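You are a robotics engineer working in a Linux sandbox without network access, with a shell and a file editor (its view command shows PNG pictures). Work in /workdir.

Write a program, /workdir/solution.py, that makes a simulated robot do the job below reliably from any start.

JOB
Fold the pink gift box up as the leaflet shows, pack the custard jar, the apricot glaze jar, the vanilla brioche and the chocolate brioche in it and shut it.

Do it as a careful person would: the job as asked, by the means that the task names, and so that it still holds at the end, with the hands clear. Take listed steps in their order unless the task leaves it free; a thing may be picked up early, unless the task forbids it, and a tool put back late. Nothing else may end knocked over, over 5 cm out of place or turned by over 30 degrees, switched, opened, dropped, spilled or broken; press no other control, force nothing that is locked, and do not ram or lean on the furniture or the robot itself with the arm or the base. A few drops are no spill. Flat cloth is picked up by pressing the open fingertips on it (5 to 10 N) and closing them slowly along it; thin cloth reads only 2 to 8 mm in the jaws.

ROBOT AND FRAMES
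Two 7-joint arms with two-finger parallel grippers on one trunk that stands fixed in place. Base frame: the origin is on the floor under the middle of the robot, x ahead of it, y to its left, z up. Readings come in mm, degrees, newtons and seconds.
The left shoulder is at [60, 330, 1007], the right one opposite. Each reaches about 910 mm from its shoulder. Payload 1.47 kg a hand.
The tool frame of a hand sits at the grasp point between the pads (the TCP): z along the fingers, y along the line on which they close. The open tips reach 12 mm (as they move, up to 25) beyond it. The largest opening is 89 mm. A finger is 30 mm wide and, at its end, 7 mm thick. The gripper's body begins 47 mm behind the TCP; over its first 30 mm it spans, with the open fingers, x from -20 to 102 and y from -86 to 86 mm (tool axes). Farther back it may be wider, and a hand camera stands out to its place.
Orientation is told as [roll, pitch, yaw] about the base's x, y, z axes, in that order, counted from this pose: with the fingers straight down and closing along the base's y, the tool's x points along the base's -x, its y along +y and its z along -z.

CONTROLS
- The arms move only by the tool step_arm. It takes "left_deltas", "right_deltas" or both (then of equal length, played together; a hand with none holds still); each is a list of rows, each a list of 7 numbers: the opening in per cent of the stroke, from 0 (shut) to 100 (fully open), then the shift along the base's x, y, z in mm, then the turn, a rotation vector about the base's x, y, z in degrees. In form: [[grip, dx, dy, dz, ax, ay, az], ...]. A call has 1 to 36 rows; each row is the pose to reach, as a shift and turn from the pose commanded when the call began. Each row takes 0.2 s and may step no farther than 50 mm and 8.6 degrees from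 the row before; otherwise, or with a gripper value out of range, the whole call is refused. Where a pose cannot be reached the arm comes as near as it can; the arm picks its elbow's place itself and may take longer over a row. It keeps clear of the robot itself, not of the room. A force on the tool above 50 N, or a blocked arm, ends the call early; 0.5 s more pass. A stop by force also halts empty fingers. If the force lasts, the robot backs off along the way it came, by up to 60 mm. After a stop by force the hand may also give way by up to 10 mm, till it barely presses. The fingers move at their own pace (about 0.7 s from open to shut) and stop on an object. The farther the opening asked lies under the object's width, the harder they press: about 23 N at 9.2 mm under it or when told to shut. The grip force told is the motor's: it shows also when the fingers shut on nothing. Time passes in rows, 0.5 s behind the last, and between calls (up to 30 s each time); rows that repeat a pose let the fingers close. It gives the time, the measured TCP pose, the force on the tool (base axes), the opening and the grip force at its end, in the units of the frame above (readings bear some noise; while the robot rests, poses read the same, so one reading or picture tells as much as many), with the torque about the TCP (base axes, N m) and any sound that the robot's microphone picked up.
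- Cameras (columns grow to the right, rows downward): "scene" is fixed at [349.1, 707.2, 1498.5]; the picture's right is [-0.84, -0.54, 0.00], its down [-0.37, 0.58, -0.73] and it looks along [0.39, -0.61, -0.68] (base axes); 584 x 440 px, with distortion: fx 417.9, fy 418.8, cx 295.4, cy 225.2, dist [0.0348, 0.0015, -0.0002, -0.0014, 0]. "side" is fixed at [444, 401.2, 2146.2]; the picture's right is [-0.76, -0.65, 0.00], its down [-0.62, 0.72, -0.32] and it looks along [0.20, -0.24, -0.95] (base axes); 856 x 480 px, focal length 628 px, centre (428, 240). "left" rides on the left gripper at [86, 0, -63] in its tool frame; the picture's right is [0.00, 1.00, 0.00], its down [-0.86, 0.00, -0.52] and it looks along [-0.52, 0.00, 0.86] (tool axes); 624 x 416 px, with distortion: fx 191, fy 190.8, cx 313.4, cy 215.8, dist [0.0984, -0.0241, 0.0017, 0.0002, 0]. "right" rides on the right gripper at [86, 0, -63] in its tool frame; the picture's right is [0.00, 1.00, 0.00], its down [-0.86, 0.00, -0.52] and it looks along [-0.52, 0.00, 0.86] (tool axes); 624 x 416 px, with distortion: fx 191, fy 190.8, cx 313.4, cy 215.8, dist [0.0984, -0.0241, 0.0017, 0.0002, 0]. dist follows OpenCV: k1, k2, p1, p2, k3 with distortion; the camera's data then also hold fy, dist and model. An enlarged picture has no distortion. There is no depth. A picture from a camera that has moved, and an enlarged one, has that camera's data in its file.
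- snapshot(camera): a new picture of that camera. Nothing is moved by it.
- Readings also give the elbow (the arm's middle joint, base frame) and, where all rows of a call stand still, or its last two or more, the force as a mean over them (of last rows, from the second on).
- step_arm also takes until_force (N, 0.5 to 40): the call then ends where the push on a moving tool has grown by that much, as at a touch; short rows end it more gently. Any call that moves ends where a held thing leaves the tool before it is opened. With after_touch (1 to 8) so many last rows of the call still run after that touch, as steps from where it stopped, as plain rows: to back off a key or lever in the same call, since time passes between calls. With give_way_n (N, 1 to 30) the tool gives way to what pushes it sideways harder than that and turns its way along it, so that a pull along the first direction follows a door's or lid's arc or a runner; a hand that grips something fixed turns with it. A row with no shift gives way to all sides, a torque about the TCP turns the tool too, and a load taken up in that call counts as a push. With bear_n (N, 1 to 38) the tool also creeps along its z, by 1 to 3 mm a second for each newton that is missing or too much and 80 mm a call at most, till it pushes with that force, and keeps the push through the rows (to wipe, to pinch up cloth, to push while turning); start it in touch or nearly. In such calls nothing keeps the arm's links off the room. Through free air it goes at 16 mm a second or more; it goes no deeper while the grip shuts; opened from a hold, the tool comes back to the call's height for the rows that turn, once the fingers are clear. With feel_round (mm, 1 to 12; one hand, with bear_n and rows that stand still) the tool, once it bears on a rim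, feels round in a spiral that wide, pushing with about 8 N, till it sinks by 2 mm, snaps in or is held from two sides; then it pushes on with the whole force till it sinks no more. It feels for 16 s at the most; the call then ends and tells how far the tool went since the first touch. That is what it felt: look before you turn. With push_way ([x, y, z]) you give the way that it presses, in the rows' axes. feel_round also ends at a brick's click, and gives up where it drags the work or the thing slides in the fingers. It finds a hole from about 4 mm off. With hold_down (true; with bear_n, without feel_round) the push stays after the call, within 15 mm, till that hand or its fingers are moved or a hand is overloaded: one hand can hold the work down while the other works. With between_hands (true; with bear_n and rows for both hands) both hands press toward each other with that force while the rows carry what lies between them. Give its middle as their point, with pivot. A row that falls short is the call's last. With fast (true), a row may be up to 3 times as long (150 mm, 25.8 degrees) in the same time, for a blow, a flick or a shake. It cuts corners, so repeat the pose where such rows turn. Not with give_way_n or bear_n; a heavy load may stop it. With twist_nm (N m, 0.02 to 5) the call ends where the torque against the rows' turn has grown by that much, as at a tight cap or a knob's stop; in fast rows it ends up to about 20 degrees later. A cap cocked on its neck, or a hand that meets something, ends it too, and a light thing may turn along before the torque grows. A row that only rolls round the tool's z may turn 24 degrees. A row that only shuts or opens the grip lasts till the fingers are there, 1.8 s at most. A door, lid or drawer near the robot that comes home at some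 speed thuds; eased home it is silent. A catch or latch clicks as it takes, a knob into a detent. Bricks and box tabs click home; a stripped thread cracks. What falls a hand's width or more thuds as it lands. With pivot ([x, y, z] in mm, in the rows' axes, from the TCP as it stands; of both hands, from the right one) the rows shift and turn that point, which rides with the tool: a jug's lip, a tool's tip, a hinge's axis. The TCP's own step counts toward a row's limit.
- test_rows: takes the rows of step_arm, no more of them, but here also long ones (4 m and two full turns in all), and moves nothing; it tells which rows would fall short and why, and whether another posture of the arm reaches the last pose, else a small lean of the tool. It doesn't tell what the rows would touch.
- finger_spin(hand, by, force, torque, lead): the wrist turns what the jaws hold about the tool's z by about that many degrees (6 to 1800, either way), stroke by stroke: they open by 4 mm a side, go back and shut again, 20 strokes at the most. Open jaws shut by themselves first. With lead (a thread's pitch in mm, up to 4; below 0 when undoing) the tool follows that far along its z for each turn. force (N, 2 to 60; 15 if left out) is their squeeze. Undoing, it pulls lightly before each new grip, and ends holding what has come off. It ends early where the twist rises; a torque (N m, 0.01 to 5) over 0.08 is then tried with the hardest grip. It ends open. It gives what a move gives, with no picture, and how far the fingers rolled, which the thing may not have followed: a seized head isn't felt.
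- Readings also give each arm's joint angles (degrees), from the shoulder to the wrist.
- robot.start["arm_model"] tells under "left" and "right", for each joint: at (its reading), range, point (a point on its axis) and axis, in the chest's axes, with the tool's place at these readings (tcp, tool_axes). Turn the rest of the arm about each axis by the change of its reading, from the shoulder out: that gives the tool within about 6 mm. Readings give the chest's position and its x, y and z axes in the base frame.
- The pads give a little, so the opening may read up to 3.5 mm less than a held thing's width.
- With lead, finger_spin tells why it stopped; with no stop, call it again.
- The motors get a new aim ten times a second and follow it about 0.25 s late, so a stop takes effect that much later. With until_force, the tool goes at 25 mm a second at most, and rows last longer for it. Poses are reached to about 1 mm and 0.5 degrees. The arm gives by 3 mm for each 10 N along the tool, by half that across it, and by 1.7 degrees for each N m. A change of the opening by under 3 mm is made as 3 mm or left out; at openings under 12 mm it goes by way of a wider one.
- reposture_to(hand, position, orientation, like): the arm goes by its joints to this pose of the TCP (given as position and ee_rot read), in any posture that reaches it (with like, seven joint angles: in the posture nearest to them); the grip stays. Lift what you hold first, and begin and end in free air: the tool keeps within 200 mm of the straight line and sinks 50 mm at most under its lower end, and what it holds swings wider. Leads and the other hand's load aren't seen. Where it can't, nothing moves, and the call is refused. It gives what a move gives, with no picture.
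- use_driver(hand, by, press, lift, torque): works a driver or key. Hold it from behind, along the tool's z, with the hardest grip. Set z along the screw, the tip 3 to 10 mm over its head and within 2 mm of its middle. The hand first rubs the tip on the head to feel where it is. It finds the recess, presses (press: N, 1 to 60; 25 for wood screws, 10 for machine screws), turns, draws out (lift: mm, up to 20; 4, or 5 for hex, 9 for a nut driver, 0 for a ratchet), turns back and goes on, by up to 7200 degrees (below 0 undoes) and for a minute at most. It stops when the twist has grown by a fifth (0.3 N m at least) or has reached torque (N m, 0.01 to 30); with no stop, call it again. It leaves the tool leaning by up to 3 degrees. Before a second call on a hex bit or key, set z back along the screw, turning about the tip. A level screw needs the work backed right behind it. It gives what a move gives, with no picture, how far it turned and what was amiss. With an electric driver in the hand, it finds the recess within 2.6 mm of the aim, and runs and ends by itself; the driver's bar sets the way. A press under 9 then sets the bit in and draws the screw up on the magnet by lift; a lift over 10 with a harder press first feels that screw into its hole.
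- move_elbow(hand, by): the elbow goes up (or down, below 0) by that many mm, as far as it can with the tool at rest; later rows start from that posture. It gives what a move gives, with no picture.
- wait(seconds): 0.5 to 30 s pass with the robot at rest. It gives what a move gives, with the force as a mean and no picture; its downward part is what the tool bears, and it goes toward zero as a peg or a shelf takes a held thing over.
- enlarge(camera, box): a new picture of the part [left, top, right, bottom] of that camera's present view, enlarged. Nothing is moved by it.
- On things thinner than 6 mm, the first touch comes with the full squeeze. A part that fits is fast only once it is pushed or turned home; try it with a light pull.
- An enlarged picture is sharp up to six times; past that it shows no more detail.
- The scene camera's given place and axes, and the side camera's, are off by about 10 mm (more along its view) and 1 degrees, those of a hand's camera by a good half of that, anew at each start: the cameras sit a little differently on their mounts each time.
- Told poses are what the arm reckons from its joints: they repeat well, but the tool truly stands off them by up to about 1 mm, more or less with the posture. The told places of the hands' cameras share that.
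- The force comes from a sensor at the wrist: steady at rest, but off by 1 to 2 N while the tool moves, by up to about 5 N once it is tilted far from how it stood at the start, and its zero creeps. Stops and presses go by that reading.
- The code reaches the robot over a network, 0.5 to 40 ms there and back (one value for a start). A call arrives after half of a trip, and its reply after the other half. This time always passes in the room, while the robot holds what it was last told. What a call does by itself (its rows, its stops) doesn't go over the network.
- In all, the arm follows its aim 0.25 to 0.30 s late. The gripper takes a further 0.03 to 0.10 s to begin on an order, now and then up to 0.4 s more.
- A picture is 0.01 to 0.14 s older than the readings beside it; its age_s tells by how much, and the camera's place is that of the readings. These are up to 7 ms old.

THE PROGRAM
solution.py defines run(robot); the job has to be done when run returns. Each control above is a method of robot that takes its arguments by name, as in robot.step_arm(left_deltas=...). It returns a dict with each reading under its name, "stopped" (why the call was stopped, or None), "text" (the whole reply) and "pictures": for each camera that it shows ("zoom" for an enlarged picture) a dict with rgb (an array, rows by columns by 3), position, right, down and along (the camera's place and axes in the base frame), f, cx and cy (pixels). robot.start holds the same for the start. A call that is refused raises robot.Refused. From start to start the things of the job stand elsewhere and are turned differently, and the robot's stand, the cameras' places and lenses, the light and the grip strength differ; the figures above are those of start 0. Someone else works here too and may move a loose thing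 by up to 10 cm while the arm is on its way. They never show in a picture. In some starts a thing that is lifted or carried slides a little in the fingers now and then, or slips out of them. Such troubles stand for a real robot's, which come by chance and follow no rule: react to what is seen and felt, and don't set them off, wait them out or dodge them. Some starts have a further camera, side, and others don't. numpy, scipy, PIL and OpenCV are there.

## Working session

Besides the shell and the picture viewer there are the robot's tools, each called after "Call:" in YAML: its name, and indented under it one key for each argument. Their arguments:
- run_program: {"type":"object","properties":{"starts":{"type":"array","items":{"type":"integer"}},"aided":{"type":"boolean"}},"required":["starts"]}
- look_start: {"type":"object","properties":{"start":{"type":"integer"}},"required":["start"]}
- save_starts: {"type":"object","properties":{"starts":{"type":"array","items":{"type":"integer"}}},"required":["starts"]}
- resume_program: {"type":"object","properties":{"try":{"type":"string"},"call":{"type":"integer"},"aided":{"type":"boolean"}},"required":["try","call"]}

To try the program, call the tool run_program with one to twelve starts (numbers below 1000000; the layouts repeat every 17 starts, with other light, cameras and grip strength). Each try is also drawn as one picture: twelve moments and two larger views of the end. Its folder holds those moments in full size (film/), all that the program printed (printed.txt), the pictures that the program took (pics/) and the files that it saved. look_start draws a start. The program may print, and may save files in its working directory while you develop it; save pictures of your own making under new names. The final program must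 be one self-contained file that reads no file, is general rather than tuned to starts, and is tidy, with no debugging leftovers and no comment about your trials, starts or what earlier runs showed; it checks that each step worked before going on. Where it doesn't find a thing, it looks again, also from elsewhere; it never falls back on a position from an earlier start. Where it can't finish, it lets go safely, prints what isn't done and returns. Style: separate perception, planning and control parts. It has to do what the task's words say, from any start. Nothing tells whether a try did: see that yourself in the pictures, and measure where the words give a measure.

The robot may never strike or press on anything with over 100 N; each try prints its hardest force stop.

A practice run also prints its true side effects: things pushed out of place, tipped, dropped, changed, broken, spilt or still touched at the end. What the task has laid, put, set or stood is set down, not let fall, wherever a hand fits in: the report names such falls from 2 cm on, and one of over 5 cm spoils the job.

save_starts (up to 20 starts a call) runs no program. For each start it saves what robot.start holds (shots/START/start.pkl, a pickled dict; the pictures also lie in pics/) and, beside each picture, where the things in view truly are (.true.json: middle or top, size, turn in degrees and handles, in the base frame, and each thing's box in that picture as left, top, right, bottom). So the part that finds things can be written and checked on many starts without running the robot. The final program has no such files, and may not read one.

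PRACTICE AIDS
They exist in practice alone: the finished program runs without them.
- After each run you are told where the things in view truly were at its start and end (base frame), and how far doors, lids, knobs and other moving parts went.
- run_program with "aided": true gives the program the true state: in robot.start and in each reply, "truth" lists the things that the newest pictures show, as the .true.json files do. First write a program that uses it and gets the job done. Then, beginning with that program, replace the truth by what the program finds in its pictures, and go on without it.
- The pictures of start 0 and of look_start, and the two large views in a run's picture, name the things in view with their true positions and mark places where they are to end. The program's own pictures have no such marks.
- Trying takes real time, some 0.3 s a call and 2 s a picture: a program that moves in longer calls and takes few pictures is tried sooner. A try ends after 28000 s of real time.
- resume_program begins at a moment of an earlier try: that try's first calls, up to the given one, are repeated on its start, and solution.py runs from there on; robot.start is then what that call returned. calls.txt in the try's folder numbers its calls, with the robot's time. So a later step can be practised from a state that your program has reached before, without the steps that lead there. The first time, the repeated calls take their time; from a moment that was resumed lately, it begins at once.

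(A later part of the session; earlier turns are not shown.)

Call:
run_program:
  starts: [0,7,9]
  aided: true

```text
start 0: the program ran to its end; ended at 827 s after 392 calls; force stops 0; side effects: none; picture: runs/073_start0/film.png
truly, at the start (base frame, mm): pink gift box middle [562.0, 131.0, 741.0], turned -84.0 degrees; custard jar middle [673.0, -223.0, 774.0], turned -175.0 degrees; pink gift box inside top [566.0, 132.0, 743.0], turned -84.0 degrees; apricot glaze jar middle [771.0, -304.0, 774.0], turned -175.0 degrees; vanilla brioche middle [762.0, -215.0, 774.0], turned 5.0 degrees; chocolate brioche middle [681.0, -313.0, 774.0], turned 5.0 degrees; pink gift box front wall middle [463.0, 121.0, 741.0], turned to 0.0 degrees (shut 90.0, open 0.0); pink gift box right front ear middle [477.0, -7.0, 741.0], turned to 0.0 degrees (shut 90.0, open 0.0); pink gift box left front ear middle [451.0, 249.0, 741.0], turned to -0.0 degrees (shut 90.0, open 0.0); pink gift box right outer wall middle [576.0, -7.0, 741.0], turned to 0.0 degrees (shut 90.0, open 0.0); pink gift box left outer wall middle [548.0, 270.0, 741.0], turned to 0.0 degrees (shut 90.0, open 0.0); pink gift box right wall top middle [580.0, -46.0, 741.0], turned to 0.0 degrees (shut 90.0, open 0.0); pink gift box back wall middle [661.0, 141.0, 741.0], turned to -0.0 degrees (shut 90.0, open 0.0); pink gift box left wall top middle [544.0, 308.0, 741.0], turned to 0.0 degrees (shut 90.0, open 0.0); pink gift box right inner wall middle [584.0, -84.0, 741.0], turned to 0.0 degrees (shut 90.0, open 0.0); pink gift box right back ear middle [673.0, 13.0, 741.0], turned to 0.0 degrees (shut 90.0, open 0.0)
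truly, at the end (base frame, mm): pink gift box middle [553.0, 119.0, 741.0], turned -82.0 degrees; custard jar middle [583.0, 163.0, 765.0], turned -180.0 degrees; pink gift box inside top [557.0, 120.0, 743.0], turned -82.0 degrees; apricot glaze jar middle [590.0, 83.0, 765.0], turned -167.0 degrees; vanilla brioche middle [526.0, 156.0, 765.0], turned 2.0 degrees; chocolate brioche middle [535.0, 76.0, 765.0], turned 12.0 degrees; pink gift box left lid wing middle [534.0, 210.0, 813.0], turned to 88.7 degrees (shut 90.0, open 0.0); pink gift box tuck flap middle [479.0, 108.0, 840.0], turned to 67.8 degrees (shut 90.0, open 0.0); pink gift box left wall top middle [538.0, 218.0, 812.0], turned to 92.1 degrees (shut 90.0, open 0.0); pink gift box right lid wing middle [561.0, 27.0, 813.0], turned to 88.7 degrees (shut 90.0, open 0.0); pink gift box right wall top middle [568.0, 20.0, 812.0], turned to 90.5 degrees (shut 90.0, open 0.0); pink gift box lid middle [558.0, 120.0, 838.0], turned to 65.3 degrees (shut 90.0, open 0.0); pink gift box left front ear middle [504.0, 213.0, 775.0], turned to 89.6 degrees (shut 90.0, open 0.0); pink gift box left outer wall middle [538.0, 222.0, 777.0], turned to 89.6 degrees (shut 90.0, open 0.0); pink gift box left inner wall middle [539.0, 215.0, 777.0], turned to 87.4 degrees (shut 90.0, open 0.0); pink gift box right outer wall middle [568.0, 17.0, 777.0], turned to 89.6 degrees (shut 90.0, open 0.0)
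truly, parts that move: pink gift box front wall turns from 90 (shut) to 0 (open) degrees: 0 at the start, -4.5 to 130.6 on the way, 91 at the end; pink gift box right front ear turns from 90 (shut) to 0 (open) degrees: 0 at the start, 0 to 140.4 on the way, 89.6 at the end; pink gift box left front ear turns from 90 (shut) to 0 (open) degrees: -0 at the start, -0 to 140.5 on the way, 89.6 at the end; pink gift box right outer wall turns from 90 (shut) to 0 (open) degrees: 0 at the start, 0 to 90.4 on the way, 89.6 at the end; pink gift box left outer wall turns from 90 (shut) to 0 (open) degrees: 0 at the start, 0 to 90.4 on the way, 89.6 at the end; pink gift box right wall top turns from 90 (shut) to 0 (open) degrees: 0 at the start, 0 to 97.3 on the way, 90.5 at the end; pink gift box back wall turns from 90 (shut) to 0 (open) degrees: -0 at the start, -0.9 to 137.8 on the way, 91.1 at the end; pink gift box left wall top turns from 90 (shut) to 0 (open) degrees: 0 at the start, 0 to 98.8 on the way, 92.1 at the end
  see #96 box 549.3,119.8,0.1 ag1.00/436 err(2.3,-1.2,0.1) back=75/75 lid=-0/1 Lfe=-0/0 Lbe=-1
  see #123 box 548.0,118.8,-0.1 ag0.98/639 err(1.0,-1.2,-0.1) front=78/78 back=71 lid=-1/1 Lfe=84/82 Lbe=83/84 Lw=-6/-5
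== 4 done: folding the left ears resume 122 t=298
  see #136 box 549.1,145.2,-0.1 ag0.97/341 err(1.1,-0.8,-0.1) back=71/70 lid=-0/0 Rfe=-3/0 Rbe=-2
  see #155 box 549.6,146.3,-0.0 ag0.96/671 err(0.6,-0.7,-0.0) front=78/78 back=70 lid=-2/0 Rfe=82/83 Rbe=82/82 Rw=-1/0
== 5 done: folding the right ears resume 154 t=374
  see #168 box 586.9,119.4,-0.2 ag0.94/682 err(0.9,-0.6,-0.2) front=78/78 back=70 lid=-1/0
   #183 test left hand would fall short: row 16 (row 16: the arm would meet the other arm; short by 9.0 mm and 4.0 degrees; another posture of the arm reaches the last pose)
   #193 step heard: click, click
  see #205 box 589.1,118.4,-0.7 ag0.93/644 err(1.1,-1.6,-0.7) lid=2/0 Lo=90/90 Lt=90/93 (Li=90/86) (Rfe=90/83)
== 6 done: folding the left wall resume 204 t=474
   #221 step heard: click, click
   #222 step right hand out of reach, approached as far as the arm can: row 1 (row 1: the arm is stretched; short by 0.0 mm and 3.0 degrees)
  see #238 box 583.7,120.7,0.1 ag0.97/634 err(1.7,-1.3,0.1) lid=-9/-8 (Lt=90/93) Ro=92/90 Rt=90/90
== 7 done: folding the right wall resume 237 t=543
  see #258 box 581.1,122.1,0.1 ag0.97/289 err(-0.9,-0.9,0.1) lid=-10/-8
== 8 done: packing the custard jar resume 259 t=583
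  see #279 box 580.6,119.2,0.3 ag0.96/284 err(-0.4,-0.8,0.3) lid=-10/-8
== 9 done: packing the apricot glaze jar resume 280 t=616
  see #299 box 579.0,122.3,-0.6 ag0.94/306 err(-1.0,-0.7,0.4) lid=-10/-8
== 10 done: packing the vanilla brioche resume 300 t=646
  see #319 box 577.6,118.7,0.2 ag0.93/271 err(-0.4,-0.3,0.2) lid=-9/-8
== 11 done: packing the chocolate brioche resume 320 t=676
  see #326 box 580.1,118.3,0.2 ag0.97/635 err(2.1,-0.7,0.2) lid=-8/-8 tuck=-1/-0 (Lt=90/93) (Li=90/86)
  see #347 box 581.9,117.3,0.9 ag0.98/658 err(1.9,-0.7,-0.1) lid=-7/-8 tuck=79/79 (Li=90/87)
== 12 done: folding the tuck flap resume 346 t=740
  see #365 box 584.6,116.3,1.3 ag0.97/618 err(1.6,-1.7,0.3) lid=12/10 tuck=79/79 Lw=36/36 (Li=90/87) Rw=39/37
== 13 done: folding the lid's wings resume 364 t=777
  see #378 box 567.7,116.3,1.5 ag0.95/365 err(-0.3,-1.7,-0.5) lid=43/41 tuck=78/79 (Li=90/87)
  see #393 box 551.3,117.7,7.9 ag0.75/539 err(-1.7,-1.3,-0.1) lid=67/65 (tuck=90/68) (Li=90/87)
TROUBLE shutting the lid the lid does not stay shut line [1747, 1279]

start 7: the program ran to its end; ended at 177 s after 87 calls; force stops 0; side effects: giftbox is still touched; giftbox front is still touched; picture: runs/073_start7/film.png
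truly, at the start (base frame, mm): pink gift box middle [467.0, 119.0, 741.0], turned -60.0 degrees; custard jar middle [463.0, -233.0, 774.0], turned 173.0 degrees; pink gift box inside top [470.0, 121.0, 743.0], turned -60.0 degrees; apricot glaze jar middle [541.0, -333.0, 774.0], turned 173.0 degrees; vanilla brioche middle [552.0, -244.0, 774.0], turned -7.0 degrees; chocolate brioche middle [452.0, -323.0, 774.0], turned -7.0 degrees; small serving board middle [502.0, -283.0, 746.0], turned 173.0 degrees; pink gift box front wall middle [381.0, 70.0, 741.0], turned to 0.0 degrees (shut 90.0, open 0.0); pink gift box right front ear middle [446.0, -42.0, 741.0], turned to -0.0 degrees (shut 90.0, open 0.0); pink gift box right outer wall middle [536.0, -2.0, 741.0], turned to 0.0 degrees (shut 90.0, open 0.0); pink gift box right wall top middle [555.0, -35.0, 741.0], turned to 0.0 degrees (shut 90.0, open 0.0); pink gift box right back ear middle [616.0, 56.0, 741.0], turned to 0.0 degrees (shut 90.0, open 0.0); pink gift box back wall middle [553.0, 168.0, 741.0], turned to -0.0 degrees (shut 90.0, open 0.0); pink gift box right inner wall middle [574.0, -69.0, 741.0], turned to 0.0 degrees (shut 90.0, open 0.0); pink gift box left front ear middle [318.0, 182.0, 741.0], turned to -0.0 degrees (shut 90.0, open 0.0); pink gift box left outer wall middle [398.0, 240.0, 741.0], turned to 0.0 degrees (shut 90.0, open 0.0)
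truly, at the end (base frame, mm): pink gift box middle [388.0, 119.0, 742.0], turned -91.0 degrees; custard jar middle [463.0, -233.0, 774.0], turned 173.0 degrees; pink gift box inside top [392.0, 119.0, 743.0], turned -91.0 degrees; apricot glaze jar middle [541.0, -333.0, 774.0], turned 173.0 degrees; vanilla brioche middle [552.0, -244.0, 774.0], turned -7.0 degrees; chocolate brioche middle [452.0, -323.0, 774.0], turned -7.0 degrees; pink gift box front wall middle [327.0, 120.0, 777.0], turned to 95.3 degrees (shut 90.0, open 0.0); pink gift box left outer wall middle [390.0, 258.0, 742.0], turned to 0.6 degrees (shut 90.0, open 0.0); pink gift box left front ear middle [329.0, 249.0, 776.0], turned to 0.0 degrees (shut 90.0, open 0.0); pink gift box left back ear middle [461.0, 247.0, 775.0], turned to -1.1 degrees (shut 90.0, open 0.0); pink gift box left wall top middle [391.0, 297.0, 742.0], turned to -0.1 degrees (shut 90.0, open 0.0); pink gift box left inner wall middle [391.0, 335.0, 743.0], turned to 0.1 degrees (shut 90.0, open 0.0); pink gift box back wall middle [459.0, 118.0, 776.0], turned to 78.6 degrees (shut 90.0, open 0.0); pink gift box left lid wing middle [475.0, 236.0, 874.0], turned to 9.0 degrees (shut 90.0, open 0.0); pink gift box right front ear middle [326.0, -9.0, 776.0], turned to 1.3 degrees (shut 90.0, open 0.0); pink gift box lid middle [478.0, 118.0, 873.0], turned to 0.7 degrees (shut 90.0, open 0.0)
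truly, parts that move: pink gift box front wall turns from 90 (shut) to 0 (open) degrees: 0 at the start, -4.7 to 95.3 on the way, 95.3 at the end; pink gift box right front ear turns from 90 (shut) to 0 (open) degrees: -0 at the start, -0 to 1.6 on the way, 1.3 at the end; pink gift box right outer wall turns from 90 (shut) to 0 (open) degrees: 0 at the start, 0 to 0.4 on the way, 0 at the end; pink gift box right wall top turns from 90 (shut) to 0 (open) degrees: 0 at the start, 0 to 0.1 on the way, 0.1 at the end; pink gift box right back ear turns from 90 (shut) to 0 (open) degrees: 0 at the start, -1.2 to 0 on the way, -1.2 at the end; pink gift box back wall turns from 90 (shut) to 0 (open) degrees: -0 at the start, -1 to 138.3 on the way, 78.6 at the end; pink gift box right inner wall turns from 90 (shut) to 0 (open) degrees: 0 at the start, 0 to 0 on the way, 0 at the end; pink gift box left front ear turns from 90 (shut) to 0 (open) degrees: -0 at the start, -0 to -0 on the way, 0 at the end
   #5 step right hand out of reach, approached as far as the arm can: row 10 (row 10: joint 2, 7 at its end ; short by 5.0 mm and 3.0 degrees)
   elbow right [ 141. -112.  -39.  124.  -88.  132. -175.]
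   #6 move right hand out of reach, approached as far as the arm can: row 1
   #7 step right hand out of reach, approached as far as the arm can: row 1 (row 1: joint 7 at its end ; short by 5.0 mm and 2.0 degrees)
   elbow right [ 141. -112.  -39.  124.  -88.  132. -176.]
   #8 move right hand out of reach, approached as far as the arm can: row 1
  see #30 box 467.1,119.5,29.5 ag0.98/813 err(0.1,0.5,-0.5)
survey #30 box 467.1,119.5,29.5 ag0.98/813 err(0.1,0.5,-0.5)
   z 740.0 edge 312.6 yaw -0.2 [ 499. -287.] [('l', [-0.3, 2.1, -2.4, -0.6, -0.4, 0.2]), ('r', [1.3, -1.0, -5.2, -0.1, 0.2, 0.1]), ('s', [-3.3, -10.6, 3.3, -0.8, -0.4, 0.5])]
== 1 done: finding the blank and the board resume 29 t=40
  see #34 box 467.5,119.0,29.5 ag0.92/418 err(0.5,-0.0,-0.5)
  see #42 box 408.2,119.7,6.4 ag0.98/783 err(0.2,0.7,-0.6)
  see #46 box 408.4,119.7,6.4 ag0.95/388 err(0.4,0.7,-0.6)
  see #54 box 388.3,120.4,-0.9 ag0.98/769 err(0.3,0.4,0.1)
  see #79 box 387.3,119.8,-1.3 ag0.98/686 err(0.3,-0.2,-0.3) back=80 lid=-0/1 Lbe=-2/-1 Lw=8/9 Rbe=-2/-1
== 2 done: folding the back wall resume 78 t=156
   #87 step right hand out of reach, approached as far as the arm can: row 30 (row 30: the arm would meet the robot's body; short by 5.0 mm and 0.0 degrees)
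   elbow right [ -15. -116.  105.  135.  124.   44.   14.]
   #88 move right hand out of reach, approached as far as the arm can: row 1
TROUBLE folding the front wall a pose is out of reach line [1418, 1174]

start 9: the program ran to its end; ended at 100 s after 64 calls; force stops 0; side effects: none; picture: runs/073_start9/film.png
truly, at the start (base frame, mm): pink gift box middle [594.0, 304.0, 741.0], turned -72.0 degrees; custard jar middle [617.0, -63.0, 774.0], turned 69.0 degrees; pink gift box inside top [598.0, 305.0, 743.0], turned -72.0 degrees; apricot glaze jar middle [500.0, -115.0, 774.0], turned 69.0 degrees; vanilla brioche middle [584.0, -147.0, 774.0], turned -111.0 degrees; chocolate brioche middle [533.0, -31.0, 774.0], turned -111.0 degrees; small serving board middle [559.0, -89.0, 746.0], turned 69.0 degrees; pink gift box front wall middle [500.0, 273.0, 741.0], turned to 0.0 degrees (shut 90.0, open 0.0); pink gift box left front ear middle [461.0, 396.0, 741.0], turned to -0.0 degrees (shut 90.0, open 0.0); pink gift box left outer wall middle [551.0, 436.0, 741.0], turned to 0.0 degrees (shut 90.0, open 0.0); pink gift box right front ear middle [541.0, 151.0, 741.0], turned to -0.0 degrees (shut 90.0, open 0.0); pink gift box left wall top middle [539.0, 473.0, 741.0], turned to 0.0 degrees (shut 90.0, open 0.0); pink gift box left inner wall middle [527.0, 510.0, 741.0], turned to 0.0 degrees (shut 90.0, open 0.0); pink gift box right inner wall middle [661.0, 99.0, 741.0], turned to 0.0 degrees (shut 90.0, open 0.0); pink gift box right outer wall middle [637.0, 172.0, 741.0], turned to 0.0 degrees (shut 90.0, open 0.0); pink gift box right wall top middle [649.0, 135.0, 741.0], turned to 0.0 degrees (shut 90.0, open 0.0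)
truly, at the end (base frame, mm): pink gift box middle [492.0, 299.0, 742.0], turned -90.0 degrees; custard jar middle [617.0, -63.0, 774.0], turned 69.0 degrees; pink gift box inside top [496.0, 299.0, 743.0], turned -90.0 degrees; apricot glaze jar middle [500.0, -115.0, 774.0], turned 69.0 degrees; vanilla brioche middle [584.0, -147.0, 774.0], turned -111.0 degrees; chocolate brioche middle [533.0, -31.0, 774.0], turned -111.0 degrees; pink gift box left lid wing middle [690.0, 418.0, 742.0], turned to 0.0 degrees (shut 90.0, open 0.0); pink gift box left back ear middle [590.0, 428.0, 742.0], turned to 0.0 degrees (shut 90.0, open 0.0); pink gift box left inner wall middle [492.0, 515.0, 742.0], turned to 0.0 degrees (shut 90.0, open 0.0); pink gift box left wall top middle [492.0, 477.0, 742.0], turned to -0.0 degrees (shut 90.0, open 0.0); pink gift box lid middle [690.0, 300.0, 741.0], turned to 0.0 degrees (shut 90.0, open 0.0); pink gift box left outer wall middle [492.0, 438.0, 742.0], turned to 0.0 degrees (shut 90.0, open 0.0); pink gift box back wall middle [592.0, 299.0, 742.0], turned to -0.0 degrees (shut 90.0, open 0.0); pink gift box tuck flap middle [784.0, 300.0, 741.0], turned to 0.0 degrees (shut 90.0, open 0.0); pink gift box right front ear middle [395.0, 170.0, 742.0], turned to 0.0 degrees (shut 90.0, open 0.0); pink gift box right outer wall middle [493.0, 160.0, 742.0], turned to -0.0 degrees (shut 90.0, open 0.0)
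truly, parts that move: pink gift box front wall turns from 90 (shut) to 0 (open) degrees: 0 at the start, 0 to 0 on the way, 0 at the end; pink gift box left front ear turns from 90 (shut) to 0 (open) degrees: -0 at the start, -0 to -0 on the way, 0 at the end; pink gift box left outer wall turns from 90 (shut) to 0 (open) degrees: 0 at the start, 0 to 0 on the way, 0 at the end; pink gift box right front ear turns from 90 (shut) to 0 (open) degrees: -0 at the start, -0 to -0 on the way, 0 at the end; pink gift box left wall top turns from 90 (shut) to 0 (open) degrees: 0 at the start, -0.1 to 0 on the way, -0 at the end; pink gift box left inner wall turns from 90 (shut) to 0 (open) degrees: 0 at the start, 0 to 0.1 on the way, 0 at the end; pink gift box right inner wall turns from 90 (shut) to 0 (open) degrees: 0 at the start, 0 to 0 on the way, 0 at the end; pink gift box right outer wall turns from 90 (shut) to 0 (open) degrees: 0 at the start, 0 to 0 on the way, -0 at the end
  see #28 box 593.4,303.8,17.8 ag0.90/798 err(-0.6,-0.2,-0.2)
survey #28 box 593.4,303.8,17.8 ag0.90/798 err(-0.6,-0.2,-0.2)
   z 741.1 edge 411.6 yaw -0.2 [553. -91.] [('l', [6.2, 1.7, 5.0, 0.8, 0.6, 0.3]), ('r', [-1.8, 0.8, 7.1, 0.1, 0.1, 0.8]), ('s', [-0.4, -0.9, 24.5, 0.6, 0.7, 0.1])]
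== 1 done: finding the blank and the board resume 27 t=42
  see #32 box 593.5,304.0,17.8 ag0.94/362 err(-0.5,0.0,-0.2)
  see #40 box 512.0,300.8,6.3 ag0.97/787 err(0.0,-0.2,-0.7)
  see #44 box 511.8,301.0,6.3 ag0.98/383 err(-0.2,-0.0,-0.7)
  see #52 box 492.3,299.1,-0.0 ag0.97/789 err(0.3,0.1,-0.0)
   #55 test left hand would fall short: row 1 (row 1: the arm is stretched; short by 32.0 mm and 0.0 degrees; another posture of the arm reaches the last pose)
   #57 test left hand would fall short: row 1 (row 1: the arm is stretched; short by 32.0 mm and 0.0 degrees; another posture of the arm reaches the last pose)
   #59 test left hand would fall short: row 1 (row 1: the arm is stretched; short by 42.0 mm and 0.0 degrees; another posture of the arm reaches the last pose)
   #61 test left hand would fall short: row 1 (row 1: the arm is stretched; short by 32.0 mm and 0.0 degrees; another posture of the arm reaches the last pose)
   #63 test left hand would fall short: row 1 (row 1: the arm is stretched; short by 33.0 mm and 0.0 degrees; another posture of the arm reaches the last pose)
   #65 test left hand would fall short: 11, 12, 13, 14 (row 1: joint 5 at its end ; short by 33.0 mm and 0.0 degrees; another posture of the arm reaches the last pose)
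TROUBLE folding the back wall the left arm cannot follow its path line [1383, 1266]
```

```bash
cd /workdir; ls; wc -l parts/*; cat build.sh; ls /tmp/patch.py
```

```text
__pycache__
build.sh
dry.py
parts
pics
reach.py
runs
sheet.py
shots
solution.py
src
start0
view
  216 parts/1_geometry.py
  291 parts/2_perception.py
  109 parts/3_things.py
  393 parts/4_planning.py
  257 parts/5_control.py
  494 parts/6_job.py
   69 parts/dev.py
 1829 total
#!/bin/bash
# build.sh LAST [state.pkl]  -> development build ; build.sh final
cd /workdir
if [ "$1" = final ]; then cat parts/[1-7]_*.py > solution.py; else
cat parts/[1-6]_*.py parts/dev.py > solution.py
python3 -c "import sys; print('LAST=$1'); print('RESUME=',repr(open('$2','rb').read()) if '$2' else None)" >> solution.py
[ -f /tmp/patch.py ] && cat /tmp/patch.py >> solution.py
fi
python3 -m py_compile solution.py && wc -l solution.pyls: cannot access '/tmp/patch.py': No such file or directory
```

```bash
cd /workdir; cat parts/1_geometry.py parts/4_planning.py
```

```text
"""Fold the pink gift box, pack two jars and two brioches in it and shut it.

Parts: geometry and the model of the box, perception, planning, control, the steps of the job.
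Lengths are in mm, angles in degrees, forces in N.  The box's own frame has its origin on the
table under the middle of the bottom panel, u toward the lid, v to the left and z up.
"""
import contextlib
import functools
import itertools
import re

import cv2
import numpy as np
from scipy.spatial.transform import Rotation

# ======================================================================================
# Geometry
# ======================================================================================

LEFT, RIGHT = 1, -1
SIDES = (LEFT, RIGHT)
NAME = {LEFT: "left", RIGHT: "right"}
UP = np.array([0.0, 0.0, 1.0])
TOOL_DOWN = np.diag([-1.0, 1.0, -1.0])


class Trouble(Exception):
    """A step did not come out as it should."""


def cos(deg):
    return np.cos(np.radians(deg))


def sin(deg):
    return np.sin(np.radians(deg))


def vec(*values):
    return np.array(values, float)


def unit(v):
    v = np.asarray(v, float)
    return v / np.linalg.norm(v)


def wrap(deg):
    return (deg + 180.0) % 360.0 - 180.0


def rot(axis, deg):
    x, y, z = unit(axis)
    k = np.array([[0, -z, y], [z, 0, -x], [-y, x, 0]])
    return np.eye(3) + sin(deg) * k + (1 - cos(deg)) * k @ k


def from_rotvec(deg):
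    return Rotation.from_rotvec(np.radians(deg)).as_matrix()


def to_rotvec(matrix):
    return np.degrees(Rotation.from_matrix(matrix).as_rotvec())


def axes(z, x):
    """The right-handed axes with this z, and an x as near as can be to the given one."""
    z, x = unit(z), np.asarray(x, float)
    x = unit(x - z * (x @ z))
    return np.column_stack([x, np.cross(z, x), z])


def lean(azimuth, deg):
    """The direction that points down and by deg toward the azimuth."""
    return vec(cos(azimuth) * sin(deg), sin(azimuth) * sin(deg), -cos(deg))


def sweep(first, last, step):
    return np.linspace(first, last, int(abs(last - first) / step) + 2)


def lookup(table, x):
    """The row of a table, interpolated at x in its first column."""
    columns = np.array(table, float).T
    return [np.interp(x, columns[0], column) for column in columns[1:]]


def tip_length(opening):
    """How far the fingertips reach beyond the TCP."""
    return 55 * np.cos(np.arcsin((opening / 2 - 9) / 55)) - 29.9


class Pose:
    """Place, axes and opening of a hand."""

    def __init__(self, p, R, w):
        self.p, self.R, self.w = np.array(p, float), np.array(R, float), float(w)

    def shifted(self, d):
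        return Pose(self.p + np.asarray(d, float), self.R, self.w)

    def opened(self, w):
        return Pose(self.p, self.R, w)

    def turned(self, axis, deg, about):
        turn = rot(axis, deg)
        return Pose(about + turn @ (self.p - about), turn @ self.R, self.w)

    def backed(self, distance):
        return self.shifted(-distance * self.R[:, 2])


class Frame:
    """An upright frame on the table."""

    def __init__(self, x, y, z, yaw):
        self.o, self.yaw, self.R = vec(x, y, z), yaw, rot(UP, yaw)

    def point(self, p):
        return np.asarray(p, float) @ self.R.T + self.o

    def local(self, p):
        return (np.asarray(p, float) - self.o) @ self.R

    def pose(self, q):
        return Pose(self.point(q.p), self.R @ q.R, q.w)

    def local_pose(self, q):
        return Pose(self.local(q.p), self.R.T @ q.R, q.w)


# ======================================================================================
# The box: panels of the flat blank and how they hinge
# ======================================================================================

CARD = 3.0
MID = CARD / 2


def rectangle(u0, u1, v0, v1):
    return [(u0, v0), (u1, v0), (u1, v1), (u0, v1)]


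def mirrored(outline, ku, kv):
    return [(ku * u, kv * v) for u, v in outline]


def blank_panels():
    """name: (parent, point on the hinge, direction away from it, outline), parents first."""
    ear = [(66, 100), (66, 154), (70, 158.5), (116, 158.5), (129.5, 134), (132, 100)]
    wing = [(136.5, 92), (138, 100), (143, 112), (152, 124), (168, 139), (189, 152.5), (229, 152.5), (251, 92)]
    tuck = [(258, 87), (300, 87), (311, 84), (319, 76), (322, 65)]
    inner = [(-60.5, 181.5), (60.5, 181.5), (58, 250), (-58, 250)]
    panels = {
        "bottom": (None, None, None, rectangle(-64, 64, -103, 103)),
        "front": ("bottom", (-64, 0), (-1, 0), rectangle(-134, -64, -100, 100)),
        "back": ("bottom", (64, 0), (1, 0), rectangle(64, 134, -100, 100)),
        "lid": ("back", (134, 0), (1, 0), rectangle(134, 258, -92, 92)),
        "tuck": ("lid", (258, 0), (1, 0), tuck + mirrored(tuck[::-1], 1, -1)),
    }
    for s in SIDES:
        out = (0, s)
        panels["front ear", s] = ("front", (0, 100 * s), out, mirrored(ear, -1, s))
        panels["back ear", s] = ("back", (0, 100 * s), out, mirrored(ear, 1, s))
        panels["wing", s] = ("lid", (0, 92 * s), out, mirrored(wing, 1, s))
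        panels["outer", s] = ("bottom", (0, 103 * s), out, mirrored(rectangle(-64.5, 64.5, 103, 174.5), 1, s))
        panels["top", s] = (("outer", s), (0, 174.5 * s), out, mirrored(rectangle(-61, 61, 174.5, 181.5), 1, s))
        panels["inner", s] = (("top", s), (0, 181.5 * s), out, mirrored(inner, 1, s))
    return panels


PANELS = blank_panels()


def panel_frames(folds):
    """Rotation and shift of each panel from the flat blank, for these fold angles."""
    frames = {}
    for name, (parent, hinge, away, _) in PANELS.items():
        if parent is None:
            frames[name] = (np.eye(3), np.zeros(3))
        elif not folds.get(name):
            frames[name] = frames[parent]
        else:
            turn, pivot = rot((away[1], -away[0], 0), folds[name]), vec(*hinge, MID)
            R, t = frames[parent]
            frames[name] = (R @ turn, R @ (pivot - turn @ pivot) + t)
    return frames


class Box:
    """What is known of the box: its place ("x", "y", "z", "yaw") and each panel's fold angle."""

    def __init__(self, values):
        self.values = dict(values)

    def __getitem__(self, key):
        return self.values.get(key, 0.0)

    def but(self, changes):
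        return Box({**self.values, **changes})

    def at(self, frame):
        return self.but({"x": frame.o[0], "y": frame.o[1], "yaw": frame.yaw})

    @property
    def frame(self):
        return Frame(self["x"], self["y"], self["z"], self["yaw"])

    def frames(self):
        """Rotation and shift of each panel from the flat blank into the base frame."""
        f = self.frame
        return {name: (f.R @ R, f.point(t)) for name, (R, t) in panel_frames(self.values).items()}

    def corners(self):
        return np.vstack([np.array([(u, v, MID) for u, v in PANELS[name][3]]) @ R.T + t
                          for name, (R, t) in self.frames().items()])


# ======================================================================================
# Planning: the shape of a hand, and its poses in the box's frame
# ======================================================================================

def hand_balls(pose):
    """Balls (x, y, z, radius) that cover a hand and its wrist."""
    half, tip = pose.w / 2, tip_length(pose.w)
    balls = [(0, 0, -68, 24), (-41, 0, -93, 24), (0, 0, -145, 46), (0, 0, -195, 46), (0, 0, -247, 52),
             (90, 0, -71, 28), (58, 0, -96, 14)]
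    for k in (1, -1):
        balls += [(0, k * (half + 4), tip - 10, 14), (0, k * (half + 6), tip - 32, 17),
                  (0, k * (half + 19), tip - 56, 19), (0, k * 30, -68, 24), (0, k * 21, -105, 33)]
    balls = np.array(balls, float)
    return np.column_stack([balls[:, :3] @ pose.R.T + pose.p, balls[:, 3]])


def hand(tip, z, x, opening=0.0):
    """The pose that has the middle between the fingertips at tip."""
    R = axes(z, x)
    return Pose(np.asarray(tip, float) - R[:, 2] * tip_length(opening), R, opening)


def nearest_spot(points, direction):
    """Of a fingertip's corners, where it first meets a surface when moved along direction."""
    ahead = points @ direction
    weight = np.exp((ahead - ahead.max()) / 3)
    spot = weight @ points / weight.sum()
    return spot + direction * (ahead.max() - spot @ direction)


SHUT_TIPS = np.array([(kx * x, ky * y, z) for x, y, z in ((12, 6, 0), (16, 6, -4), (8, 11, -5))
                      for kx in (1, -1) for ky in (1, -1)], float)


def against(point, direction, z, x):
    """The pose in which the shut fingertips touch a surface at point, pushing along direction."""
    return hand(np.asarray(point, float) - nearest_spot(SHUT_TIPS @ axes(z, x).T, unit(direction)), z, x)


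def from_side(s, tilt, ahead=0.0):
    """Tool z and x for leaning in from side s and a little toward the lid, the camera toward the lid."""
    z = lean(-s * (90 - ahead), tilt)
    return z, s * np.cross(UP, z)


def camera_ahead(azimuth, distance, height=280, tilt=40):
    """A hand that looks at the box along azimuth, leaning that way with its camera on top."""
    way = vec(cos(azimuth), sin(azimuth), 0)
    return Pose(height * UP - distance * way, axes(lean(azimuth, tilt), way), 80)


def camera_behind(azimuth, distance, height=290, tilt=8):
    """A hand that looks at the box along azimuth, past its own open fingers."""
    way = vec(cos(azimuth), sin(azimuth), 0)
    return Pose(height * UP - distance * way, axes(lean(azimuth, tilt), -way), 88)


def camera_beside(azimuth, distance, spin):
    """A hand that has the box to one side in its picture."""
    pose = camera_ahead(azimuth, distance, 270, 28)
    return pose.turned(pose.R[:, 2], spin, pose.p)


LOOK = {LEFT: camera_behind(-60, 140), RIGHT: camera_ahead(55, 170)}
SURVEY = [{LEFT: camera_ahead(-60, 180), RIGHT: camera_beside(55, 150, 85)},
          {LEFT: camera_beside(-70, 150, -85), RIGHT: camera_beside(55, 190, -85)},
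          {LEFT: camera_behind(-60, 160), RIGHT: camera_ahead(55, 190)}]


def drag_pose(s, frame, z):
    """In the base frame: shut fingertips on the flat side panel of a blank that lies at frame.

    Near its own shoulder the left arm is stiffer, so it presses less deep there, and leans outward.
    """
    tip = frame.point((5, 205 if s == LEFT else -130, z))
    tilt, stiffer = lookup([(380, -15, 2.5), (560, 15, 0)], tip[0]) if s == LEFT else (30, 0)
    azimuth = 0 if s == LEFT else 45
    return against(tip + stiffer * UP, -UP, lean(azimuth, tilt), (cos(azimuth), sin(azimuth), 0))


def probe_pose(z):
    return hand((0, 40, z), -UP, (1, 0, 0))


def seesaw_pose(edge, angle, above=0.0):
    """Shut fingertips on the front panel where it overhangs the table's edge (at u = edge)."""
    lever = edge + 116
    tip = (edge - lever * cos(angle) - CARD * sin(angle) - 6, -35, CARD * cos(angle) - lever * sin(angle) + above)
    return hand(tip, -UP, (0, 1, 0))


def hold_from_front(z):
    """Shut fingertips on the bottom, low enough for the lid to swing over them."""
    return hand((-28, -5, z + 4.7), lean(25, 52), (-sin(25), cos(25), 0))


def hold_from_left(u, z):
    return against((u, 88, z), -UP, lean(-80, 48), (1, 0, 0))


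# angle of the back wall, elevation and azimuth of the hand, v and radius of its fingertips
BACK_PUSH = [(20, 22, -8, 112, 135), (40, 22, 0, 116, 133), (60, 22, 10, 120, 133), (90, 30, 18, 120, 135),
             (105, 50, 38, 116, 135), (118, 70, 60, 85, 110), (128, 82, 80, 65, 62), (140, 90, 80, 60, 58)]


def back_push(angle):
    """Fingertips under the left wing at first, and on the back wall at last."""
    elevation, azimuth, v, radius = lookup(BACK_PUSH, angle)
    along, normal = vec(cos(angle), 0, sin(angle)), vec(-sin(angle), 0, cos(angle))
    back = vec(cos(elevation) * sin(azimuth), cos(elevation) * cos(azimuth), sin(elevation))
    return against(vec(64, v, MID) + along * radius - normal * MID, normal, -back, (0, -1, 1))


def front_push(angle):
    """Fingertips under the front panel, steep at first to keep the wrist off the robot's own stand."""
    along, normal = vec(-cos(angle), 0, sin(angle)), vec(sin(angle), 0, cos(angle))
    tilt, radius = lookup([(0, 46, 59), (60, 55, 55)], angle)
    z = lean(35, tilt)
    return against(vec(-64, 25, MID) + along * radius - normal * MID, normal, z, np.cross(z, (0, 1, 0)))


def front_pinch(s, angle, opening=0.0, height=38):
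    """The jaws of hand s round the front wall, which stands at angle, the camera to the left."""
    up = vec(-cos(angle), 0, sin(angle))
    return hand(vec(-64, 45 * s, MID) + up * height, -up * cos(35) - (0, s * sin(35), 0), (0, 1, 0)).opened(opening)


def ear_push(s, end, wall, angle):
    """Fingertips behind the ear on side s of the back (end 1) or front (-1) wall, which rests at wall.

    The back wall, which no hand holds, gives way up to about upright while its ear is pushed toward the front.
    """
    ahead = 15
    if end > 0:
        wall, ahead = lookup([(-5, wall, 0), (15, 91, 0), (45, 91, 7), (85, 91, 7), (110, 86, 2), (140, wall, 0)], angle)
    inward, side = vec(-end * sin(wall), 0, cos(wall)), vec(0, s, 0)
    along, normal = side * cos(angle) + inward * sin(angle), inward * cos(angle) - side * sin(angle)
    hinge = vec(end * (64 + 32 * cos(wall)), 100 * s, MID + 32 * sin(wall))
    return against(hinge + 42 * along - MID * normal, normal, *from_side(s, 59, ahead))


def ear_press(u, z, opening, roll=0.0):
    """Open jaws that reach in from the left, the narrow side of a finger on the top of each ear."""
    R = axes(lean(-90, 87), UP + vec(sin(roll), 0, 0))
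    return hand(vec(u, 102, z) + R @ (16, 0, 16), R[:, 2], R[:, 0], opening)


def squaring_path(back, front):
    """One finger draws the flatter wall up to the other, then both draw their walls a little too far."""
    flatter, way = min(back, front, 81), 1 if back < front else -1
    reach, height = 64 + 66 * cos(flatter) - 31 * sin(flatter), MID + 66 * sin(flatter) + 31 * cos(flatter)
    first = [ear_press(way * (reach - 44) * t, 69.5 + (height - 71.5) * t, 88, 3 * way) for t in np.linspace(1, 0, 4)]
    return first + [ear_press(0, 67.5 - 7 * t, 88 - 38 * t) for t in np.linspace(0, 1, 9)]


def wall_pinch(u, z, opening=0.0):
    """The left hand's jaws round the finished left wall."""
    return hand((u, 99.5, z), lean(0, 8), (-1, 0, 0)).opened(opening)


def ears_pinch(z, opening=0.0):
    """The right hand's jaws round both right ears, leaning far enough to leave room for the left hand."""
    return hand((14, -100, z), lean(0, 48), (1, 0, 0)).opened(opening)


FINGER_END = np.array([(k * x, y, z) for x, y, z in ((12, 0, -1), (16, 0, -4), (12, -6, 0), (16, -6, -4), (8, -11, -5))
                       for k in (1, -1)], float)


def flap_pose(s, point, normal, tilt, opening, forward):
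    """The inner fingertip on the side flap at point (outward of its hinge, height); normal faces the finger."""
    back = vec(-sin(forward), s * cos(forward) * sin(tilt), cos(forward) * cos(tilt))
    across, R = vec(0, s * cos(tilt), -sin(tilt)), axes(-back, (1, 0, 0))
    spot = nearest_spot(FINGER_END @ np.array([R[:, 0], across, R[:, 2]]), -vec(0, s * normal[0], normal[1]))
    tip = vec(-5, s * (103 + point[0]), point[1]) - spot * (0, 1, 1) + across * opening / 2
    return hand(tip, -back, (1, 0, 0), opening)


def flap_lift(s, angle):
    normal = vec(sin(angle), -cos(angle))
    point = np.interp(angle, [10, 90], [127, 120]) * vec(cos(angle), sin(angle)) + MID * normal + (0, MID)
    return flap_pose(s, point, normal, np.interp(angle, [10, 50], [53, 62]), 0, np.interp(angle, [10, 80], [10, 35]))


# angle of the inner wall, tilt and opening of the hand, radius of the inner fingertip and its lift
FLAP_ROLL = [(0, 62, 0, 45, 0), (15, 62, 35, 45, 0), (30, 60, 58, 45, 0), (60, 42, 60, 45, 0), (90, 20, 55, 45, 0),
             (120, 0, 50, 47, 0), (145, -12, 43, 49, 0), (160, -12, 32.5, 51, 0), (170, -12, 25, 51, 3),
             (180, -12, 17, 51, 6)]


def flap_roll(s, angle):
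    """One finger rolls the inner wall over the ears while the other keeps the outer wall upright."""
    tilt, opening, radius, lift = lookup(FLAP_ROLL, angle)
    normal = vec(cos(angle), sin(angle))
    point = vec(-7 * sin(angle / 2) - radius * sin(angle), 73 + 7 * cos(angle / 2) + radius * cos(angle) + lift)
    return flap_pose(s, point + MID * normal, normal, tilt, opening, np.interp(angle, [110, 160], [35, 28]))


def flap_rock(s, angle):
    """The jaws shut on the rolled wall.  Rocked outward they lift its tabs over the bottom, inward into the slots."""
    return flap_roll(s, 180).opened(0).turned((s, 0, 0), angle, vec(0, 104.5 * s, 73)).shifted(-angle / 2 * UP)


def seat_pose(s, z):
    return against((0, 97.5 * s, z), -UP, lean(0, 35), (1, 0, 0))


def grasp_pose(foot, azimuth, tilt, opening):
    """The pads on either side of an item that stands at foot."""
    R = axes(lean(azimuth, tilt), (cos(azimuth), sin(azimuth), 0))
    return Pose(np.asarray(foot, float) + 27 * UP - R[:, 2] * (tip_length(50) - 10), R, opening)


def lid_frame(panel, lid, angle=0.0):
    """Rotation and shift of the lid, or of a flap of it folded by angle, on the finished box."""
    return panel_frames({"back": 89.5, panel: angle, "lid": lid})[panel]


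def panel_pinch(frame, spot, back, camera, opening):
    R, t = frame
    return hand(R @ vec(*spot, MID) + t, -R @ vec(*back, 0), R @ vec(*camera, 0)).opened(opening)


def tuck_pinch(lid, angle, opening=0.0):
    """The right hand's jaws round the tuck flap's right corner."""
    return panel_pinch(lid_frame("tuck", lid, angle), (294, -58), (cos(50), -sin(50)), (-sin(50), -cos(50)), opening)


def wing_turn(box, angle, opening=0.0):
    """The left hand's jaws round the left wing of the unfinished box."""
    frame = panel_frames({**box.values, ("wing", LEFT): angle})["wing", LEFT]
    return panel_pinch(frame, (212, 132), (sin(74), cos(74)), (-cos(74), sin(74)), opening)


def wing_pinch(s, lid, angle, opening=0.0):
    return panel_pinch(lid_frame(("wing", s), lid, angle), (212, 134 * s), (sin(58), s * cos(58)),
                       (cos(58), -s * sin(58)), opening)


PAD_END = np.array([(k * x, y, z) for x, y, z in ((12, 0, -1), (16, 0, -4), (12, 6, 0), (16, 6, -4))
                    for k in (1, -1)], float)


def lid_corner(s, lid, opening=50, gap=0.0, out=0.0):
    """One finger gap behind the lid, the other on the wing, which it folds in as out goes to nought."""
    R, t = lid_frame("lid", lid)
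    follow = lid_frame("lid", -8 + 0.4 * (lid + 8))[0]
    tool = axes(-follow @ vec(cos(25), s * sin(25), 0), follow @ vec(-sin(25), s * cos(25), -1))
    pad = (PAD_END + (0, opening / 2, 0)) * (1, -np.sign(tool[1, 1] * s), 1) @ tool.T
    spot = R @ vec(134 + np.interp(lid, [0, 55], [104, 84]), s * (56.5 + out), -gap) + t
    return hand(spot - pad[np.argmax(pad @ R[:, 2])], tool[:, 2], tool[:, 0], opening)


def tuck_push(lid, angle, radius):
    R, t = lid_frame("tuck", lid, angle)
    z = lean(40, 58)
    return against(R @ vec(258 + radius, -30, 0) + t, R[:, 2], z, np.cross(z, (0, 1, 0)))


def lid_lean(lid):
    """The right hand's shut fingertips on the inside of the open lid."""
    R, t = lid_frame("lid", lid)
    z = lean(25, 65)
    return against(R @ vec(234, -30, CARD) + t, -R[:, 2], z, np.cross(z, UP))


def lid_press(lid, deeper=0.0):
    R, t = lid_frame("lid", lid)
    return against(R @ vec(242, -25, deeper) + t, R[:, 2], *from_side(RIGHT, 35, 30))


# ======================================================================================
# Planning: where to work, and in which posture of the arm
# ======================================================================================

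def board_gap(board, points):
    """How far each point lies outside the board, seen from above."""
    outline = board.astype(np.float32)
    return np.array([-cv2.pointPolygonTest(outline, (float(p[0]), float(p[1])), True) for p in points])


def clear_of_board(board, box, poses=(), margin=12):
    """Whether the box's low parts, and hands in these poses, keep off the board and the things on it."""
    top = box["z"] + BOARD_HEIGHT + ITEM_HEIGHT + 8
    points = outline_points(box.frames(), box.frame.o + 1000 * UP)[0]
    balls = np.vstack([np.column_stack([points[::2], np.full(len(points[::2]), margin)])]
                      + [hand_balls(box.frame.pose(q)) - (0, 0, 0, 8) for q in poses])
    balls = balls[balls[:, 2] - balls[:, 3] < top]
    return (board_gap(board, balls) > balls[:, 3]).all()


def working_spot(table, board, box, inward, ahead=(0, 0), poses=(), margin=12):
    """A place square to the table's edge, as near the right arm as the board allows.

    It lies inward of the edge and at least this far ahead of the robot (in the middle, on the left).
    """
    for y in np.arange(120, 450, 5.0):
        x = max(inward, np.interp(y, [130, 340], ahead) - table.o[0])
        spot = Frame(*table.point((x, y, 0)), table.yaw)
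        if all(clear_of_board(board, box.at(Frame(*(spot.o + (0, more, 0)), spot.yaw)), poses, margin)
               for more in (0, 40, 80)):
            return spot
    raise Trouble("there is no room beside the board")


def slide_path(board, box, goal):
    """Frames along which the box can slide to goal without meeting the board."""
    start, end = (vec(f.o[0], f.o[1], f.yaw) for f in (box.frame, goal))
    end[2] = start[2] + wrap(end[2] - start[2])
    for detour in (0, 30, 60, 90, 130):
        places = [start + t * (end - start) + (0, detour * np.sin(np.pi * t) ** 0.5, 0) for t in np.linspace(0.1, 1, 10)]
        path = [Frame(x, y, box["z"], yaw) for x, y, yaw in places]
        if all(clear_of_board(board, box.at(f), margin=6) for f in path[1:]):
            break
    return path


def grasp_azimuth(item, foot, shoulder, obstacles):
    """From where to take the item: as near the arm's own direction as these points leave room for."""
    plain = np.degrees(np.arctan2(*(foot - shoulder)[1::-1]))

    def cost(turn):
        pose = grasp_pose(foot, plain + turn, item.tilt, item.width + 22)
        balls = np.vstack([hand_balls(pose.shifted(up * UP)) for up in (0, 35, 70)])
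        gaps = np.linalg.norm(balls[:, None, :3] - obstacles, axis=2) - balls[:, 3:]
        cramped = max(320 - np.linalg.norm(pose.backed(247).p - shoulder), 0)
        return abs(turn - 4) / 12 + max(6 - gaps.min(), 0) + cramped / 10

    return plain + min(range(-80, 81, 10), key=cost)


def item_points(item, foot):
    turn = np.arange(0, 360, 20)
    rim = np.column_stack([cos(turn), sin(turn), 0 * turn]) * item.width / 2
    return np.vstack([foot + rim + z * UP for z in (15, 38)])


def box_points(box, step=12):
    """Points spread over all panels."""
    points = []
    for name, (R, t) in box.frames().items():
        outline = np.array(PANELS[name][3], np.float32)
        spans = (sweep(low, high, step) for low, high in zip(outline.min(axis=0), outline.max(axis=0)))
        points += [R @ vec(*p, MID) + t for p in itertools.product(*spans) if cv2.pointPolygonTest(outline, p, False) >= 0]
    return np.array(points)


class Arm:
    """The kinematics of one arm, from the robot's own model."""

    def __init__(self, model, chest, turn):
        self.at, self.range = np.array(model["at"], float), np.array(model["range"], float)
        self.points = np.array(model["point"]) @ turn.T + chest
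        self.axes = np.array(model["axis"]) @ turn.T
        self.tcp, self.tool = turn @ model["tcp"] + chest, turn @ np.array(model["tool_axes"]).T
        self.shoulder = self.points[0]

    def forward(self, joints):
        R, t, points, directions = np.eye(3), np.zeros(3), [], []
        for point, axis, angle in zip(self.points, self.axes, joints - self.at):
            points.append(R @ point + t)
            directions.append(R @ axis)
            turn = rot(axis, angle)
            R, t = R @ turn, R @ (point - turn @ point) + t
        return R @ self.tcp + t, R @ self.tool, np.array(points), np.array(directions)

    def solve(self, pose, joints):
        """Joint angles for the pose, near these and with the same third one, or None."""
        joints, free = np.array(joints, float), np.arange(7) != 2
        for _ in range(40):
            p, R, points, directions = self.forward(joints)
            miss = np.r_[pose.p - p, 200 * np.radians(to_rotvec(pose.R @ R.T))]
            if np.linalg.norm(miss) < 1:
                joints = wrap(joints)
                return joints if (abs(joints - self.range.mean(axis=1)) < np.ptp(self.range, axis=1) / 2 - 3).all() else None
            slope = np.vstack([np.cross(directions, p - points).T, 200 * directions.T]) * free
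            step = np.degrees(slope.T @ np.linalg.solve(slope @ slope.T + 100 * np.eye(6), miss))
            joints += step * min(1, 25 / abs(step).max())
        return None

    def postures(self, pose):
        """Postures that reach the pose, the plainest first: elbow up, wrist unturned."""
        reach = pose.backed(247).p - self.shoulder
        azimuth, found = np.degrees(np.arctan2(reach[1], reach[0])), []
        for swivel in (0, 30, -30, 60, -60):
            some = [self.solve(pose, (azimuth - swivel, 10, swivel, 100, roll, bend, 0))
                    for roll, bend in ((0, 70), (0, -40), (100, 50), (-100, 50))]
            for joints in sorted((j for j in some if j is not None), key=lambda j: abs(j[4])):
                if all(abs(joints - other).max() > 10 for other in found):
                    found.append(joints)
                    yield joints
```

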